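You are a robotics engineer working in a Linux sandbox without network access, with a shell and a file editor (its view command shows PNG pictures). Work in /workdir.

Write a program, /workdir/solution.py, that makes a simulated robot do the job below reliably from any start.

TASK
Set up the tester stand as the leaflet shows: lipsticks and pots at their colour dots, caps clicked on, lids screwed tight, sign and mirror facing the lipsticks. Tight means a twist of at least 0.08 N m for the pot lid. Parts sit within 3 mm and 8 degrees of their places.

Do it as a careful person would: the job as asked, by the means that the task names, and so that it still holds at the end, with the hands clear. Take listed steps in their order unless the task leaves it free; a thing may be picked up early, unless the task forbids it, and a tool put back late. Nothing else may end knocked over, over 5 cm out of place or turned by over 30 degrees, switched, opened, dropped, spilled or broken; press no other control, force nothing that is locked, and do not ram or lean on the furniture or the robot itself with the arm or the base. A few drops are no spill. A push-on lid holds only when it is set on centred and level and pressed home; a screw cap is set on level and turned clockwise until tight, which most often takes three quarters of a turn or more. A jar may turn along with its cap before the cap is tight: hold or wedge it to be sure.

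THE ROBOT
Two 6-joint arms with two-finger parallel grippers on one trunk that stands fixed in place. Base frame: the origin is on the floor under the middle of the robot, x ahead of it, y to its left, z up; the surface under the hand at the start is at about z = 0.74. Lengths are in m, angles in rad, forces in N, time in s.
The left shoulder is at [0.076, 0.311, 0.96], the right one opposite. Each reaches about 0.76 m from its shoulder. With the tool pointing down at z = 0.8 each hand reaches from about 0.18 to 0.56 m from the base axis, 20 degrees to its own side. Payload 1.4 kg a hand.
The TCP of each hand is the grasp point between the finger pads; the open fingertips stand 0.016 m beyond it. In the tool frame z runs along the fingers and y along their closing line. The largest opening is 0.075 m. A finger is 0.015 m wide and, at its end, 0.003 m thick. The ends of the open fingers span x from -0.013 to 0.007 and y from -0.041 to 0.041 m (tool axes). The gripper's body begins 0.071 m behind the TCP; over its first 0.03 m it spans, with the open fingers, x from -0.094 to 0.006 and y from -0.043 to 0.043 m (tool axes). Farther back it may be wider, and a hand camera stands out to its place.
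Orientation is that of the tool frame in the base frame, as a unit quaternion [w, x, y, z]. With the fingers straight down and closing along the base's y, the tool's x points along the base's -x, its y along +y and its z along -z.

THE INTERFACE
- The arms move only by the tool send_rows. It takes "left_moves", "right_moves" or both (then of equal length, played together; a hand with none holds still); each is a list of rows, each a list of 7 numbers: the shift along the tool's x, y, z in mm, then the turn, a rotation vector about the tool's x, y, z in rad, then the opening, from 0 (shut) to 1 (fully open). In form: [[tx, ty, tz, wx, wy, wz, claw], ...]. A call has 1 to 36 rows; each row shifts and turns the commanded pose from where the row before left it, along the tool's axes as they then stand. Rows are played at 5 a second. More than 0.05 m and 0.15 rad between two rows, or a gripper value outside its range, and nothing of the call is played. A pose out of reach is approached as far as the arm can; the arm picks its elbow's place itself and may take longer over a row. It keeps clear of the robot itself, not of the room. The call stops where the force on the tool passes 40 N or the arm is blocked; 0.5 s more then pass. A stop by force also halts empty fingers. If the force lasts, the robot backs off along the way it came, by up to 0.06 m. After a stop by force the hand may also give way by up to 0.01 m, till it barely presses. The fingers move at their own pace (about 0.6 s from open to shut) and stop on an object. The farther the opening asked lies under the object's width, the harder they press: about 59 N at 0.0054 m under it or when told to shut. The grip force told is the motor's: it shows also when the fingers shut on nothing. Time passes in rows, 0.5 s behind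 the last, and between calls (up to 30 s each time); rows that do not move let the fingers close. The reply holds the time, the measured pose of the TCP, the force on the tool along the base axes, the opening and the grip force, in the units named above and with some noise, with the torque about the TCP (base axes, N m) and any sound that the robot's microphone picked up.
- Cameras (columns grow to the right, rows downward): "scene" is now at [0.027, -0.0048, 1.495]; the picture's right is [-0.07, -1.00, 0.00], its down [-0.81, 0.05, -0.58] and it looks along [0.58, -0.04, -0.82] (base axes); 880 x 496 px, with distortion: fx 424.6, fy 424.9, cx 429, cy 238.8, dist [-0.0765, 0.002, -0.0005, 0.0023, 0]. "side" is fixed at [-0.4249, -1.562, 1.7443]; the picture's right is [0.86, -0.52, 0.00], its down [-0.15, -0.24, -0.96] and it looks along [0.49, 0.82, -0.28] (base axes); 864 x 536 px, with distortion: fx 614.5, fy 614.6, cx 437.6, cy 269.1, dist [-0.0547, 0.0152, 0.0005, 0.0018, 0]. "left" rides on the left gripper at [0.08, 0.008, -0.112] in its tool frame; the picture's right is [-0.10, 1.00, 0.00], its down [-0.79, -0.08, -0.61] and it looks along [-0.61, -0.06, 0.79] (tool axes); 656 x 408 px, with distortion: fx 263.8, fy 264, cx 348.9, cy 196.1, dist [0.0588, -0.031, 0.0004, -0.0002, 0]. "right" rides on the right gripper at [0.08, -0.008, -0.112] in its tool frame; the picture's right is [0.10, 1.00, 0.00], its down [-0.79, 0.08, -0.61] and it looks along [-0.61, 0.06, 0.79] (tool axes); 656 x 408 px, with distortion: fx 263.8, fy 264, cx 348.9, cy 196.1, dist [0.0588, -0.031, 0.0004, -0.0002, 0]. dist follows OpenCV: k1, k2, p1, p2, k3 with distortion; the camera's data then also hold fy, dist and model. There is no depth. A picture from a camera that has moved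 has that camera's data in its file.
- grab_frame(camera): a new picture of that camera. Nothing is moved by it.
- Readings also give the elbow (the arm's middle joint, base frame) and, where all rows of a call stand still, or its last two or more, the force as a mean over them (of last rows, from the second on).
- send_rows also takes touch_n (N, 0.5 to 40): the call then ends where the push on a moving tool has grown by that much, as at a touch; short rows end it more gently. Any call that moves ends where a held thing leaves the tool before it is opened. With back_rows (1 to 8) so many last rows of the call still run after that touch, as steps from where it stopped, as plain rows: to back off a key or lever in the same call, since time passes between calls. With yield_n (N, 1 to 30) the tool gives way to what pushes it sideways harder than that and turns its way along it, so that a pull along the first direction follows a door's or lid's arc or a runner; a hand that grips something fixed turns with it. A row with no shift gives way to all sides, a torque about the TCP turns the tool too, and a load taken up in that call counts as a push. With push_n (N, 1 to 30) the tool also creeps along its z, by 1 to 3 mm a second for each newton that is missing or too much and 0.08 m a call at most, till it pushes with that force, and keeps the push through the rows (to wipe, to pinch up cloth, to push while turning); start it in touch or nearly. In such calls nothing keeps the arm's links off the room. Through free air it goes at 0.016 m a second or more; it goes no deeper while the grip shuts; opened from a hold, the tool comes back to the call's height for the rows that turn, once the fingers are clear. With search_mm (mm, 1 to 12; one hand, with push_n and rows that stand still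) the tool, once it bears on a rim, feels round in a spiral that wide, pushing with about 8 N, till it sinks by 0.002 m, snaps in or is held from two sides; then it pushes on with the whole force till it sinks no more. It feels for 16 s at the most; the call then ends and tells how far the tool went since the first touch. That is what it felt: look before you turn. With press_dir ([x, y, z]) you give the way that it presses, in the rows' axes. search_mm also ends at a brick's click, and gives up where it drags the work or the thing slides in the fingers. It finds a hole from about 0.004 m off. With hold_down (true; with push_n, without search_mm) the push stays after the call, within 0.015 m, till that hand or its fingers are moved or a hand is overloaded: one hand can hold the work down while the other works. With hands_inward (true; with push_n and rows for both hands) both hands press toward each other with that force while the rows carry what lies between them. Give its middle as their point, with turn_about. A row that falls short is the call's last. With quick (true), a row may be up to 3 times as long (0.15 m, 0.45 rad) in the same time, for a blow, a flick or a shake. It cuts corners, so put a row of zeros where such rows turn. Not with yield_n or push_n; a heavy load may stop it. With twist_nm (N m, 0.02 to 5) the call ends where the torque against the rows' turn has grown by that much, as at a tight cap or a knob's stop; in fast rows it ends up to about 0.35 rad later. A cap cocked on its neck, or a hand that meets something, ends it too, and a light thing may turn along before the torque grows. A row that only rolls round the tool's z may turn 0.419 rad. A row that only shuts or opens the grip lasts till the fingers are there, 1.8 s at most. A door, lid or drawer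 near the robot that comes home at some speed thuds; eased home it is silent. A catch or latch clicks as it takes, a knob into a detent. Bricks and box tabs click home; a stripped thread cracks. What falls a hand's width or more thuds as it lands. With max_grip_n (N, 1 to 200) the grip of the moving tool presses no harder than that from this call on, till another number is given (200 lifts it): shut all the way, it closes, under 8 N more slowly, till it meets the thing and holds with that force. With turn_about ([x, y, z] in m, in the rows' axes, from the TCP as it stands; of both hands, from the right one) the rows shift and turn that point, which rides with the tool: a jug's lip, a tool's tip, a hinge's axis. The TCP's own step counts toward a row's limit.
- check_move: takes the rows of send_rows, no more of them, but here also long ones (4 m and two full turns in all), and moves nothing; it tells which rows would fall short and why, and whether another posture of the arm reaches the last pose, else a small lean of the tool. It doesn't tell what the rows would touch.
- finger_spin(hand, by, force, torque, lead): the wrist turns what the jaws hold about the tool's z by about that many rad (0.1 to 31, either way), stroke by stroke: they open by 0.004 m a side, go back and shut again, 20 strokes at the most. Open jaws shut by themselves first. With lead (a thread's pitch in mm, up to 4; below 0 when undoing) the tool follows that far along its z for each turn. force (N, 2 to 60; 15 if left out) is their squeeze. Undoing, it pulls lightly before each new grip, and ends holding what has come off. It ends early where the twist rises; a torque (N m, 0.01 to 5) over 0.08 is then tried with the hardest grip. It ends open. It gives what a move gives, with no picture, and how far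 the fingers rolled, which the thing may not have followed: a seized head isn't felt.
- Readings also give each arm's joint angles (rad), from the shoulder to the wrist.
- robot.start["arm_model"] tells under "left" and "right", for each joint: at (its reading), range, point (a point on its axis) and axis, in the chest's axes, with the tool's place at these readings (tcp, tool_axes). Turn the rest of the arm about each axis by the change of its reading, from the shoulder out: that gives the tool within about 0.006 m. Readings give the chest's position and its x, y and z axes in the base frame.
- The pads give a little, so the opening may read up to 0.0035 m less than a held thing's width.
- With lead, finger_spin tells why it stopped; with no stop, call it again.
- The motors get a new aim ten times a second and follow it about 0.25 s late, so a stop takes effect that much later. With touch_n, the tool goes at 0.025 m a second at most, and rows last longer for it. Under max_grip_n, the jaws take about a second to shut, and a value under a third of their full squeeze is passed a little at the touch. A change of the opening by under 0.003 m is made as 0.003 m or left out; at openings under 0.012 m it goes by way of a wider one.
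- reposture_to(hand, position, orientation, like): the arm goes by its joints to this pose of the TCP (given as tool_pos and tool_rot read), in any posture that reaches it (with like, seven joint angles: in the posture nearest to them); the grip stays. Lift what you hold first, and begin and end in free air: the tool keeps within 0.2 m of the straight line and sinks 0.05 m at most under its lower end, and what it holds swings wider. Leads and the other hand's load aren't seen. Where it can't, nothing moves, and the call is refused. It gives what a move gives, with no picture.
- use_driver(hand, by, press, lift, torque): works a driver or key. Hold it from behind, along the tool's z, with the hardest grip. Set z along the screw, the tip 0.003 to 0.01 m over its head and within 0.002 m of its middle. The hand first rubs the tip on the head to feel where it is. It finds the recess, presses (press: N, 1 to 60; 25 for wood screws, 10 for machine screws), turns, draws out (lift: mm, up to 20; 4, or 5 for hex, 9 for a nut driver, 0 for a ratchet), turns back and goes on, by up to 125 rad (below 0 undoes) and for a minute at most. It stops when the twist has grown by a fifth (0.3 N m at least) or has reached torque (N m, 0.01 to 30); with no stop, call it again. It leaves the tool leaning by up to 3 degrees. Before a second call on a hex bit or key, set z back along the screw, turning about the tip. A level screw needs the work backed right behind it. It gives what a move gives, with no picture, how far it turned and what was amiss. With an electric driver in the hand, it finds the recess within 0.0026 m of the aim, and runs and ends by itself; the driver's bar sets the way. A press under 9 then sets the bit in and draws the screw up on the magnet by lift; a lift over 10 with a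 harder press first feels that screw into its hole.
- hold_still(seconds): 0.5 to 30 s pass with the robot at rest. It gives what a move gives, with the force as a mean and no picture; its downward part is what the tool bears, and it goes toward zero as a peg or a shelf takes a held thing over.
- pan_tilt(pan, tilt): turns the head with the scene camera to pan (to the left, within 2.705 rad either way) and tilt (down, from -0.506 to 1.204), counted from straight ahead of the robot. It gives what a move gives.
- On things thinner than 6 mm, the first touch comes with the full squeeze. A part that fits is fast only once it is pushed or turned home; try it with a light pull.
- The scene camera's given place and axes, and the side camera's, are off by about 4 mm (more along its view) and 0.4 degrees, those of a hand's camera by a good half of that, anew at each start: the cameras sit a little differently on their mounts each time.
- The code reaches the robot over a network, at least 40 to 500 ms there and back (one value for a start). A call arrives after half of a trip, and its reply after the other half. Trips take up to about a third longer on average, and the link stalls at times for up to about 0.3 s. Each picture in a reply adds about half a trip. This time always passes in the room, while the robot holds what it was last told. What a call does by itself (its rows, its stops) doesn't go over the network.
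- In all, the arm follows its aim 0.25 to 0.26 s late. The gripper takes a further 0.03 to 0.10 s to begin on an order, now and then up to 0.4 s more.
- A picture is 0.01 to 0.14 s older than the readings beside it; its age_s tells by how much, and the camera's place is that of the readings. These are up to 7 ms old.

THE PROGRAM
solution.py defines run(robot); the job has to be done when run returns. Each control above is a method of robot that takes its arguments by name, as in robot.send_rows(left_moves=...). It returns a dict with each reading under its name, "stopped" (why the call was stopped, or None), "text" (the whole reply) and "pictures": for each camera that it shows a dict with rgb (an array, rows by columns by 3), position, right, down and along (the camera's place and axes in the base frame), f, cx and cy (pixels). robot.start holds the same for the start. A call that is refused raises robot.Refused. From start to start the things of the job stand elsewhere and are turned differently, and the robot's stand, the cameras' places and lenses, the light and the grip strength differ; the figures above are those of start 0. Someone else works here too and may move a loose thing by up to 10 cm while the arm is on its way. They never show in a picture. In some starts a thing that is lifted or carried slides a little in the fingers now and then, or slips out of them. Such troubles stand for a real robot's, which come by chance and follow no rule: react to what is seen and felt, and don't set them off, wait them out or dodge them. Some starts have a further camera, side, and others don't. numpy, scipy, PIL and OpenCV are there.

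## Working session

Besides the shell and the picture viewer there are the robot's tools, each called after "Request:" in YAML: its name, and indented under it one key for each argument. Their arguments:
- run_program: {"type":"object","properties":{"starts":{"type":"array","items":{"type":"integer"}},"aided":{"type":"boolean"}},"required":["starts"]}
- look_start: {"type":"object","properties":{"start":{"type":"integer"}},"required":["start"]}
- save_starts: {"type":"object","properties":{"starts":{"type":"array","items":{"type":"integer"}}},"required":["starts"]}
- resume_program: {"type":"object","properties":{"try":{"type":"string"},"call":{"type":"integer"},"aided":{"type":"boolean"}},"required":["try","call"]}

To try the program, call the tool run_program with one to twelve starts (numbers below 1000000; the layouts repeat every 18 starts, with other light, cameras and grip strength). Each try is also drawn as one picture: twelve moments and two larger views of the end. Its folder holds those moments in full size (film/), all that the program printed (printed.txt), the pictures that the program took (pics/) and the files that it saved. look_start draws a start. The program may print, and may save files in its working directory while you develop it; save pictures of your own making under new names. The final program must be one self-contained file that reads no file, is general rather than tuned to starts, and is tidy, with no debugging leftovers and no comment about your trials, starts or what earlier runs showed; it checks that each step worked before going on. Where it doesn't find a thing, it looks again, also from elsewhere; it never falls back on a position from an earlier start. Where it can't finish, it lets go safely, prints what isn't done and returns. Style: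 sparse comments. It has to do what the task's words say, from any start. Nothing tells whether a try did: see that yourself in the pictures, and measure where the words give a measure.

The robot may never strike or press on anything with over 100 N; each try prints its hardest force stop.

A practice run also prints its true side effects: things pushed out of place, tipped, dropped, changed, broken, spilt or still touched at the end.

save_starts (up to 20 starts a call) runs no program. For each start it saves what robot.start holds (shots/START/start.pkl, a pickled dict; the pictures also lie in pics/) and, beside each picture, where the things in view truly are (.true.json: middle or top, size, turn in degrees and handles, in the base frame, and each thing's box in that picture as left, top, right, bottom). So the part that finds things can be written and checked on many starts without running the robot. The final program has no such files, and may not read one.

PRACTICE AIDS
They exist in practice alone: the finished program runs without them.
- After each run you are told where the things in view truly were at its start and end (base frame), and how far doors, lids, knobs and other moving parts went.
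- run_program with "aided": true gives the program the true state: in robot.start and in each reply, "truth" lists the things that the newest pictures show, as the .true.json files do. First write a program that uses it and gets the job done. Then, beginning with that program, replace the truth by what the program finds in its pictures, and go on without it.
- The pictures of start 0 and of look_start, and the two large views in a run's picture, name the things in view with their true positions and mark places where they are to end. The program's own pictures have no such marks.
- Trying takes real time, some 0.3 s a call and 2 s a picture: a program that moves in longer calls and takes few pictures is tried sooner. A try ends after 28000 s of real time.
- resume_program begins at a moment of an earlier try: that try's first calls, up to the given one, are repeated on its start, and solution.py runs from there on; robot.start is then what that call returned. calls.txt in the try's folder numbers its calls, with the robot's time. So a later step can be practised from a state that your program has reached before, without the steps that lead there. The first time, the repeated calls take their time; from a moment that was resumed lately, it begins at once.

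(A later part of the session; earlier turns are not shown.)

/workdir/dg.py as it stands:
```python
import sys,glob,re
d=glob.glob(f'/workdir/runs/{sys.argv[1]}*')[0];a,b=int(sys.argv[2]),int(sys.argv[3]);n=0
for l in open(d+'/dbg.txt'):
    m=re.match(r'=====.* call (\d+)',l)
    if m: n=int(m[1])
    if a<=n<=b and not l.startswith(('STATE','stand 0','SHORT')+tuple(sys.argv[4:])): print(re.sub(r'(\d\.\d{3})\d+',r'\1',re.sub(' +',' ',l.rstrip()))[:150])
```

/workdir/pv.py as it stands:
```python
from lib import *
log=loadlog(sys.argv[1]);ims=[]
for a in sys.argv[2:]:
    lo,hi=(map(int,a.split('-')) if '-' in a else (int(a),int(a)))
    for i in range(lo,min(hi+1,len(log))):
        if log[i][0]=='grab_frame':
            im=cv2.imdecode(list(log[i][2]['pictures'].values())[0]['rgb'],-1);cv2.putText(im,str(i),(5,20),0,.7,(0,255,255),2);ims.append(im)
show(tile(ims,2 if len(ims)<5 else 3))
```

View /workdir/v/a.png

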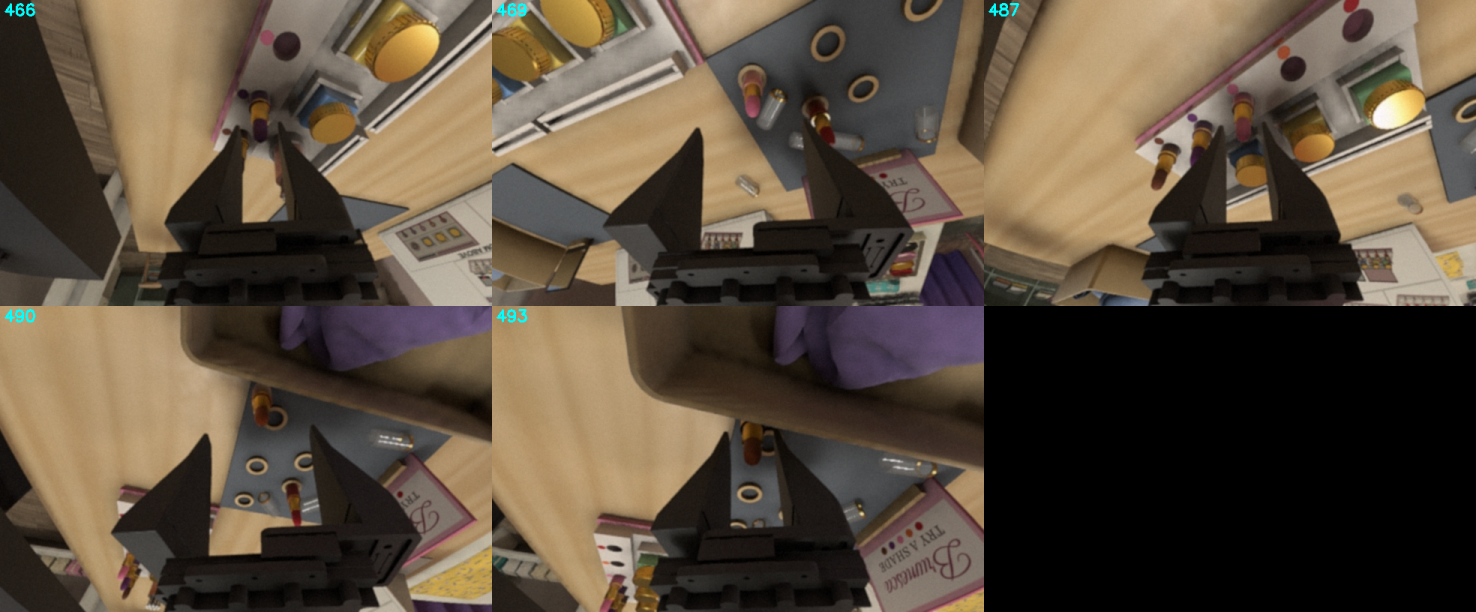

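```bash
cd /workdir; python dg.py 038_start1 875 999 ; python dg.py 038_start7 1266 1300; python pv.py 038_start1 926-945; python -c "
import cv2;i=cv2.imread('v/a.png');cv2.imwrite('v/a.png',cv2.resize(i,None,fx=.75,fy=.75,interpolation=cv2.INTER_AREA))"
```

```text
===== mirror right call 875 1614.5
spot plate 0.36 [0.006 0.002 0. ]
take mirror 2.55 True lean 0.0 skew 0.349 0.025 0.087
sharpen 0.25 [-0.907 0.543 -0.019]
sharpen 0.28 [-0.219 -0.184 -0.018]
miss [-0.8 -3. -1.9 11.2 -2.9 -2.9]
sharpen 0.34 [-1.956 -0.931 -0.138]
sharpen 0.3 [-3.080 0.227 -0.266]
miss [ 1.3 -3. -7.4 17.5 5.4 7.5]
pinch 0.006 11.9
drawn [-0.010 0.003 0.025] 0.003 [ 3.6 0.3 -2.6]
width 0.003 59.9
plate 0.89 [ 0.1 -0. -0. 0.7 -16.3 -0.5]
 hover [3.6 4.7 9.1] [ 134. -223. -0.] [0.7 0.4 1.3] 0.003
 touch [ 2.3 4.5 -4.7] [ 133. -221. 2.] [0. 0.6 1.3] 0.003
 shoved [-1.1 4.8 -2.8] [ 142. -223. -1.] [5. 1.9 1.5] 0.003
 shoved [-2.5 4.8 -3.3] [ 140. -117. 0.] [-4.3 -1.1 1.6] 0.003
 shoved [-2.8 4.5 -3.8] [148. -8. -5.] [-4.7 -2.4 2.9] 0.003
 shoved [-2.4 4.5 -3.7] [146. -8. 2.] [-1.5 -0.4 5.4] 0.003
RETRY
plate 0.95 [ 0. -0.1 0.2 1.8 -18.5 -0.9]
 hover [2.5 4.9 8.4] [ 137. -222. -3.] [-0.6 0.1 2.6] 0.003
 touch [ 2.8 4.2 -4.9] [ 133. -222. -3.] [1. 0.6 1.7] 0.003
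 shoved [ 1. 5.1 -3.9] [ 143. -230. -2.] [ 6. 0.8 -0.5] 0.003
 shoved [ 1. 7.1 -7.1] [ 148. -123. 8.] [-3.2 -1.6 -2.1] 0.003
 shoved [ 0.1 6.5 -11.7] [157. -14. -0.] [-5. -0.7 -1.3] 0.003
 shoved [ 0.6 6.1 -11.5] [149. -15. 5.] [-3.3 -2.3 -0.5] 0.003
 end [ 1.1 2.2 -11.7] [157. -15. 9.] [ 5.4 2.8 -0.3] 0.003
 level [ -0.1 0.7 -16.7] [12. -2. 2.] [-4.9 -2.9 -0.9] 0.003
 home [ 0.8 1.3 -22.7] [ 3. -4. -1.] [-0.7 -1.4 1.5] 0.003
seated mirror 0.46 [-0.2 -0.1 0.5] [0.009 0.002]
===== sign left call 925 1687.6
spot plate 0.43 [0.002 0.003 0. ]
take sign 3.4 True lean 0.0 skew 0.488 0.028 0.087
sharpen 0.37 [-2.146 0.396 -0.186]
sharpen 0.31 [-0.212 -0.565 -0.052]
miss [-0.9 -1.7 0.2 2.9 3.7 -4.1]
pinch 0.013 10.0
drawn [-0.021 0.002 0.026] 0.003 [ 8.7 -1.9 -1.5]
width 0.003 25.0
plate 0.68 [ 0.1 0.1 -0.1 1.8 -4.4 -4. ]
 hover [ 2.5 -5.3 9.2] [ -96. -209. 3.] [0.5 0.9 1.4] 0.003
 touch [ 3.3 -4.4 2.9] [ -90. -213. 2.] [ 0.9 -2.8 9.4] 0.003
 shoved [-0.1 -5.2 -3.5] [-103. -211. 7.] [ 7.1 -3.9 1.2] 0.003
 shoved [ 0.1 -6.5 -6.4] [ -93. -102. -3.] [-5.6 4.5 -2. ] 0.003
 shoved [-0.3 -8.1 -9.9] [-87. -1. -2.] [-7.3 4.2 -1.4] 0.003
 shoved [ 0.7 -8. -9.8] [-87. 1. -6.] [-5.1 2.9 -0.7] 0.003
 end [ 1.4 -3.5 -12.5] [-102. 2. -8.] [ 7. -6. 0.1] 0.003
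 level [ 2.3 -1.7 -2.7] [-30. -7. 2.] [-6.2 6.9 2. ] 0.003
 home [ 1.8 1.2 -4.5] [-18. -8. 6.] [-1.8 3.9 9.1] 0.003
RETRY
REFUSED send_rows row 1 steps farther than a row can; nothing moved
Had to stop: row 1 steps farther than a row can; nothing moved
REFUSED send_rows row 1 steps farther than a row can; nothing moved
While clearing the hands: row 1 steps farther than a row can; nothing moved
Not done: red lipstick not in place; orange lipstick not in place; cap not in place; cap not in place; sign not in place
cpu 148 calls 958
===== sign left call 1266 2314.0
spot plate 0.51 [0.001 0.001 0. ]
take sign 2.4 True lean 0.0 skew 0.349 0.025 0.087
sharpen 0.42 [-0.601 -0.429 -0.127]
sharpen 0.39 [-0.492 0.767 -0.015]
miss [ 0.1 4.6 -5.1 -21.3 -1.2 -5.9]
sharpen 0.46 [ 1.448 -0.165 -0.034]
sharpen 0.39 [-1.077 0.064 -0.102]
miss [ 0.4 0.1 -1.1 -7. 0.2 -7.4]
pinch 0.006 11.0
drawn [-0.013 -0.000 0.026] 0.004 [10.5 -2.1 -0.1]
width 0.003 49.9
plate 0.42 [ 0. 0. -0. 0.5 -1. -0.7]
 hover [ 1.7 -3.8 7.9] [ -83. -212. 7.] [-0.1 -0.1 1.9] 0.003
 touch [ 3.2 -4.2 -4.6] [ -78. -216. 1.] [-1.2 -0.6 1.3] 0.003
 shoved [-5.4 -5.4 -3.1] [ -91. -194. -1.] [ 4.6 -5.5 -0.4] 0.003
 shoved [-11.5 -4.2 -11.1] [-83. -72. 1.] [-5.3 5.3 -2.2] 0.003
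 shoved [-10.2 -4.6 -12.8] [-77. 25. -3.] [-5.7 5. -2.2] 0.003
 shoved [ -9.7 -2.9 -14.1] [-73. 32. 0.] [-7.9 6.2 -1.6] 0.003
 end [ -8.8 3.4 -12.4] [-73. 22. -3.] [ 3.4 -5.2 -1.1] 0.003
 level [-10.6 4.3 -17.7] [ 8. 33. -0.] [-6.3 5.6 -1.3] 0.003
 home [-10.1 4.3 -22. ] [12. 31. 1.] [-2.8 3.6 2.6] 0.003
seated sign 0.07 [ 0. -0. 0.4] [-0.002 0.001]
The tester stand is set up.
cpu 152 calls 1307
```

View /workdir/v/a.png

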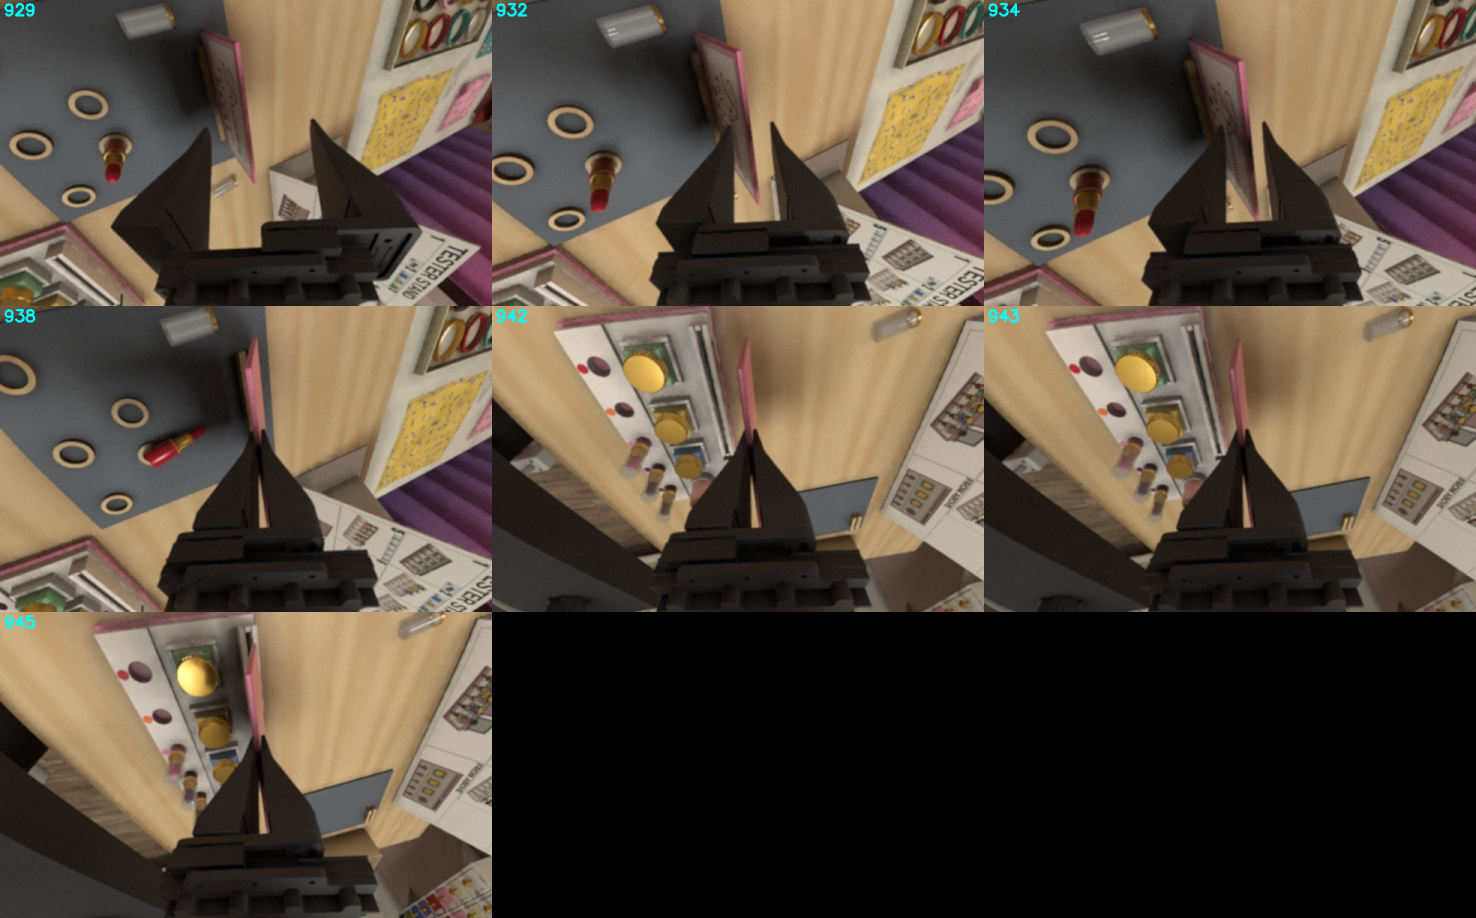

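```bash
cd /workdir; ls; wc -l src/*; cat build.sh; cat src/a_base.py src/b_arm.py
```

```text
all8.sh
build.sh
calX.npy
colours.pkl
dg.py
dims.py
ed.py
exp
explib.py
jl.py
kin.py
lg.py
lib.py
mont.py
o1.txt
o2.txt
old
ov.py
pics
pv.py
recal.pkl
rp.py
runs
shots
sightings.pkl
sm.py
solution.py
src
standfit.pkl
standfit.py
standfit2.pkl
start0
t.py
t10.py
t11.py
t12.py
t13.py
t2.py
t20.py
t21.py
t22.py
t23.py
t3.py
t4.py
t5.py
t6.py
t7.py
t8.py
t9.py
v
views.pkl
vis0.py
    91 src/a_base.py
   201 src/b_arm.py
   175 src/c_view.py
   157 src/d_stand.py
   218 src/e_parts.py
   156 src/e_search.py
    53 src/f_space.py
   174 src/g_kinds.py
   157 src/h_cell.py
   163 src/i_plan.py
    52 src/j_stand.py
   124 src/k_hand.py
   182 src/l_fit.py
   179 src/m_job.py
   115 src/z_dev.py
  2197 total
#!/bin/bash
# build.sh [experiment file]: assembles solution.py
cd /workdir; cat src/[a-y]_*.py $1 src/z_dev.py > solution.py; python -c "import ast;ast.parse(open('solution.py').read())"
"""Sets up the tester stand: pots and lids, swab cup, lipsticks and caps, mirror and sign."""
import contextlib
import copy
import functools
import itertools

import cv2
import numpy as np
from scipy.spatial import ConvexHull
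from scipy.spatial.transform import Rotation

cv2.setNumThreads(1)

MM = 0.001
TABLE = 0.74
EX, EY, EZ = np.eye(3)


class Setback(Exception):
    """A step did not work and can be tried again."""


# ---------------------------------------------------------------- geometry

def rot(vector):
    return cv2.Rodrigues(np.asarray(vector, float))[0]


def rotvec(R):
    return Rotation.from_matrix(R).as_rotvec()


def frame(p=(0, 0, 0), R=np.eye(3)):
    T = np.eye(4)
    T[:3, :3], T[:3, 3] = R, p
    return T


def twist(x):
    return frame(x[:3], rot(x[3:]))


def untwist(T):
    return np.r_[T[:3, 3], rotvec(T[:3, :3])]


def inv(T):
    return frame(-T[:3, 3] @ T[:3, :3], T[:3, :3].T)


def apply(T, points):
    return points @ T[:3, :3].T + T[:3, 3]


def shifted(T, by):
    return frame(T[:3, 3] + by, T[:3, :3])


def upright(x, y, z, yaw=0.0):
    return frame((x, y, z), rot(yaw * EZ))


def heading(v):
    return np.arctan2(v[1], v[0])


def wrap(angle, period=2 * np.pi):
    return (angle + period / 2) % period - period / 2


def norm(v):
    return np.linalg.norm(v, axis=-1)


def unit(v):
    return v / np.maximum(norm(v), 1e-12)[..., None]


def pointing(azimuth, tilt, roll=0.0):
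    """Tool axes with the fingers leaning from straight down toward the azimuth."""
    return rot(azimuth * EZ) @ rot((np.pi - tilt) * EY) @ rot(roll * EZ)


def gauss_newton(residual, x, steps):
    for _ in range(steps):
        r = residual(x)
        J = np.stack([(residual(x + 1e-6 * e) - r) / 1e-6 for e in np.eye(len(x))], 1)
        x = x - np.linalg.lstsq(J, r, rcond=None)[0]
    return x, J


# ---------------------------------------------------------------- arms

UPPER, FORE, ELBOW = 0.264, np.hypot(0.245, 0.06), np.arctan2(0.06, 0.245)
WRIST_TO_TCP = frame((0.1663, 0, -0.044), rot(np.pi / 2 * EY))
Q_LOW = np.array([-2.2, -1.48, 0.56, -1.49, 0.09, -2.0])
Q_HIGH = np.array([2.2, 2.0, 2.98, 1.49, 3.05, 2.0])
Q_MIDDLE = np.array([0.3, 0.65, 1.4, 0.9, 1.57, 0])
LAG = np.array([[-5.5, -26, -20, -17, -14, -14], [5.5, 20, 12, 17, 14, 14]]) * 1e-3
STIFFNESS = np.array([90, 90, 90, 10, 10, 10])
BACKLASH = np.array([3.5, 1.1, 0.3, 0.6, 1.9, 1.3]) * 1e-3
# joint offsets, joint gains, shift of the tool, lean of the shoulder, shift and turn of the camera
CALIBRATION_MEAN = np.array([0, 10, -10, 8, 0, 0, 0, 6, -1, -7, -1, 3, 2, 0, 0, 2, -15, 0, 0, 0, -2, 2, 1]) * 1e-3
CALIBRATION_SIGMA = np.array([12, 10, 18, 48, 32, 36, 4, 6, 5, 4, 5, 3, 6, 6, 2, 7, 7, 2, 3, 3, 4, 4, 4]) * 1e-3
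OPEN = 0.075
FAST, SLOW, CREEP = 0.036, 0.012, 0.004


def forward(side, q):
    T = frame((0.06, -0.3 * side, 0.96), rot(side * q[0] * EZ)) @ frame(0.02 * EX, rot(q[1] * EY))
    T = T @ frame(UPPER * EZ, rot((q[2] - np.pi / 2) * EY)) @ frame((0.245, 0, 0.06), rot(q[3] * EY))
    return T @ frame(0.074 * EX, rot(side * (np.pi / 2 - q[4]) * EZ) @ rot(side * q[5] * EX)) @ WRIST_TO_TCP


def backward(side, T):
    wrist = T @ inv(WRIST_TO_TCP)
    w = wrist[:3, 3] - (0.06, -0.3 * side, 0.96)
    azimuth = heading(w)
    R = rot(-azimuth * EZ) @ wrist[:3, :3]
    pitch, yaw = np.arctan2(-R[2, 0], R[0, 0]), np.arcsin(np.clip(R[1, 0], -1, 1))
    roll = np.arctan2(-R[1, 2], R[1, 1])
    x, z = np.hypot(w[0], w[1]) - 0.02 - 0.074 * np.cos(pitch), w[2] + 0.074 * np.sin(pitch)
    d = np.hypot(x, z)
    if not 0.08 < d < UPPER + FORE:
        return None
    shoulder = np.arctan2(x, z) - np.arccos((UPPER ** 2 + d * d - FORE ** 2) / (2 * UPPER * d))
    elbow = np.pi + ELBOW - np.arccos((UPPER ** 2 + FORE ** 2 - d * d) / (2 * UPPER * FORE))
    return np.array([side * azimuth, shoulder, elbow, pitch - shoulder - elbow + np.pi / 2,
                     np.pi / 2 - side * yaw, side * roll])


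class Arm:
    """Joint-wise control that takes out the joints' friction, on a model calibrated by the hand camera."""

    def __init__(self, robot, name):
        self.robot, self.name = robot, name
        self.side = s = -1 if name == "left" else 1
        self.base = np.array([0.06, -0.3 * s, 0])
        axes = np.array([[0.0973 * s, 0.9953, 0], [-0.7869, 0.0769 * s, -0.6123], [-0.6094, 0.0596 * s, 0.7907]])
        self.nominal_mount = frame((0.08, -0.008 * s, -0.112), rot(rotvec(axes.T)))
        self.tune(CALIBRATION_MEAN)
        self.lag, self.snaps = LAG.copy(), 0
        self.read(robot.start)
        self.command, self.aim, self.opening = self.q, forward(s, self.q), self.width
        self.held, self.calls = None, 0

    def read(self, reply):
        self.reply = reply
        self.snaps += "heard: snap" in reply["text"]
        self.width = reply[self.name + "_gripper_width"]
        self.force = np.array(reply[self.name + "_force"])
        q, p = np.delete(reply[self.name + "_joint angles"], 2), reply[self.name + "_tool_pos"]
        self.q = gauss_newton(lambda y: np.r_[(forward(self.side, y)[:3, 3] - p) * 4, y - q], q, 1)[0]

    def drag(self):
        return np.tanh((self.command - self.q) / 0.005)

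    def tune(self, x):
        lean, middle = frame(R=rot(np.r_[x[15:17], 0])), forward(self.side, Q_MIDDLE)[:3, 3]
        self.shoulder = shifted(lean, middle + x[12:15] - apply(lean, forward(self.side, Q_MIDDLE + x[:6])[:3, 3]))
        self.x, self.mount = x, self.nominal_mount @ twist(x[17:])

    def model(self, q, drag):
        return self.shoulder @ forward(self.side, q + self.x[:6] + self.x[6:12] * (q - Q_MIDDLE) - BACKLASH * drag)

    def pose(self):
        return self.model(self.q, self.drag())

    def joints(self, T):
        """The readings at which the tool truly has this pose, or None if it is out of reach."""
        q = backward(self.side, inv(self.shoulder) @ T)
        if q is None:
            return None
        q = (q - self.x[:6] + self.x[6:12] * Q_MIDDLE) / (1 + self.x[6:12])
        return q if (q > Q_LOW).all() and (q < Q_HIGH).all() else None

    def nearest(self, T):
        """Joints that bring the TCP to its place in T, with the least outward lean that this takes."""
        axis = unit(np.cross(T[:3, 3] - self.base, EZ))
        for lean in np.arange(0, 0.9, 0.015):
            q = self.joints(frame(T[:3, 3], rot(axis * lean) @ T[:3, :3]))
            if q is not None:
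                return q
        raise Setback("a pose is out of reach")

    def send(self, commands, **options):
        """Plays one row for each joint command."""
        for first in range(0, len(commands), 36):
            chunk = commands[first:first + 36]
            rows = []
            for q in chunk:
                row = np.round(untwist(inv(self.aim) @ forward(self.side, q)), 4)
                self.aim = self.aim @ twist(row)
                rows.append([*np.round(row * (1e3, 1e3, 1e3, 1, 1, 1), 4).tolist(), min(self.opening / OPEN, 1.0)])
            reply = self.robot.send_rows(**{self.name + "_moves": rows}, **options)
            self.command, self.calls = chunk[-1], self.calls + 1
            self.read(reply)
            if reply["stopped"] or "out of reach" in reply["text"]:
                self.anchor()
                return reply["stopped"] or "the arm fell short"
        return None

    def anchor(self):
        """Makes the command known again after the robot has changed it by itself."""
        self.command = np.clip(self.q, Q_LOW - 0.2 * np.eye(6)[2], Q_HIGH)
        self.aim, self.calls = forward(self.side, self.command), 0
        with contextlib.suppress(self.robot.Refused):
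            self.read(self.robot.reposture_to(
                hand=self.name, position=self.aim[:3, 3].tolist(), like=np.insert(self.command, 2, 0).tolist(),
                orientation=np.roll(Rotation.from_matrix(self.aim[:3, :3]).as_quat(), 1).tolist()))

    def between(self, a, b, step, ease):
        A, B = forward(self.side, a), forward(self.side, b)
        rows = max(norm(B[:3, 3] - A[:3, 3]) / step, norm(rotvec(A[:3, :3].T @ B[:3, :3])) / min(0.12, step * 8),
                   np.abs(b - a).max() / 0.16, 1e-3)
        at = np.linspace(0, 1, int(np.ceil(rows)) + 1)[1:]
        if ease:
            at = np.r_[at[:-1], 1 - at[0] * np.array([0.45, 0.15, 0.03, 0] if step == FAST else [0.3, 0])]
        return [a + (b - a) * t for t in at]

    def load(self, q):
        """How much more than usual each joint's friction is; the shoulder's grows with the reach."""
        return 1 + 2.3 * (norm((forward(self.side, q) @ inv(WRIST_TO_TCP))[:2, 3] - self.base[:2]) - 0.35) * np.eye(6)[1]

    def drive(self, path, step, learn=False, **options):
        """Goes through joint targets; each joint is commanded ahead by what its friction takes, which can be
        learned from a slow move through free air."""
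        commands, run = [self.command], np.zeros(6)
        last, lead = self.q, self.command - self.q
        for i, q in enumerate(path):
            ahead = np.where(np.abs(q - last) > 1e-4, np.where(q > last, self.lag[1], self.lag[0]) * self.load(q), lead)
            if step < FAST and np.abs(ahead - lead).max() > 0.01:
                commands.append(last + ahead)
            commands += self.between(commands[-1], q + ahead, step, i == len(path) - 1 and step > CREEP)
            run = np.where(run * (q - last) < 0, 0, run) + q - last
            last, lead = q, ahead
        stopped = self.send(commands[1:], **options)
        if learn and not stopped:
            change = np.clip((self.command - self.q) / self.load(self.q) - self.lag, -0.008, 0.008)
            self.lag = np.clip(self.lag + 0.35 * np.array([run < -0.006, run > 0.006]) * change, LAG - 0.7 * LAG[1], LAG + 0.7 * LAG[1])
        return stopped

    def move(self, poses, step=FAST, **options):
        stopped = self.drive([self.nearest(T) for T in poses], step, **options)
        if stopped:
            raise Setback("the arm was stopped: " + stopped)

    def line(self, T, step=SLOW, **options):
        """Goes straight to T; joints that would hardly move are left alone."""
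        start = self.pose()
        d = untwist(inv(start) @ T)
        count = int(norm(d[:3]) / 0.03 + norm(d[3:]) / 0.3) + 1
        path = np.array([self.nearest(start @ twist(d * i / count)) for i in range(1, count + 1)])
        path = np.where(np.ptp(path, axis=0) < 0.006, path[-1], path)
        change = path - (self.q - BACKLASH * self.drag())
        change[:, np.abs(change).max(0) < (0.002, 0.002, 0.002, 0.002, 0.002, 0.008)] = 0
        return self.drive(self.q + change, step, **options)

    def wrist_step(self, shift):
        """The turn of the wrist that moves the held part's foot sideways by this much."""
        ways = np.eye(6)[3:5]
        J = np.stack([((self.model(self.q + 1e-4 * way, 0) - self.model(self.q, 0)) @ self.hold)[:2, 3] / 1e-4 for way in ways], 1)
        return np.linalg.solve(J, shift[:2]) @ ways

    def push(self, force):
        """Bears on what the tool touches with this force, without the soft wrist giving way."""
        J = np.stack([(self.model(self.q + 1e-4 * way, 0) - self.model(self.q, 0))[:3, 3] / 1e-4 for way in np.eye(6)])
        give = J @ force / STIFFNESS
        return self.send(self.between(self.command, self.q + give + np.clip(give, *self.lag), SLOW, True))

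    def relax(self):
        self.send(self.between(self.command, self.q + np.clip(self.command - self.q, *self.lag / 2), 0.02, False))

    def grip(self, opening, force=200, rows=1):
        self.opening = opening
        self.send([self.command] * rows, max_grip_n=force)
        return self.width

    def look(self):
        for _ in range(3):
            view = View(self.robot.grab_frame(camera=self.name)["pictures"][self.name])
            if norm(untwist(inv(view.T) @ forward(self.side, self.q) @ self.nominal_mount)[3:]) < 0.009:
                break
            print("moving")
            self.send([self.command])
        view.q, view.drag, view.width = self.q, self.drag(), self.width
        view.tool = self.pose()
        view.T = view.tool @ self.mount
        view.hide_fingers()
        return view
```

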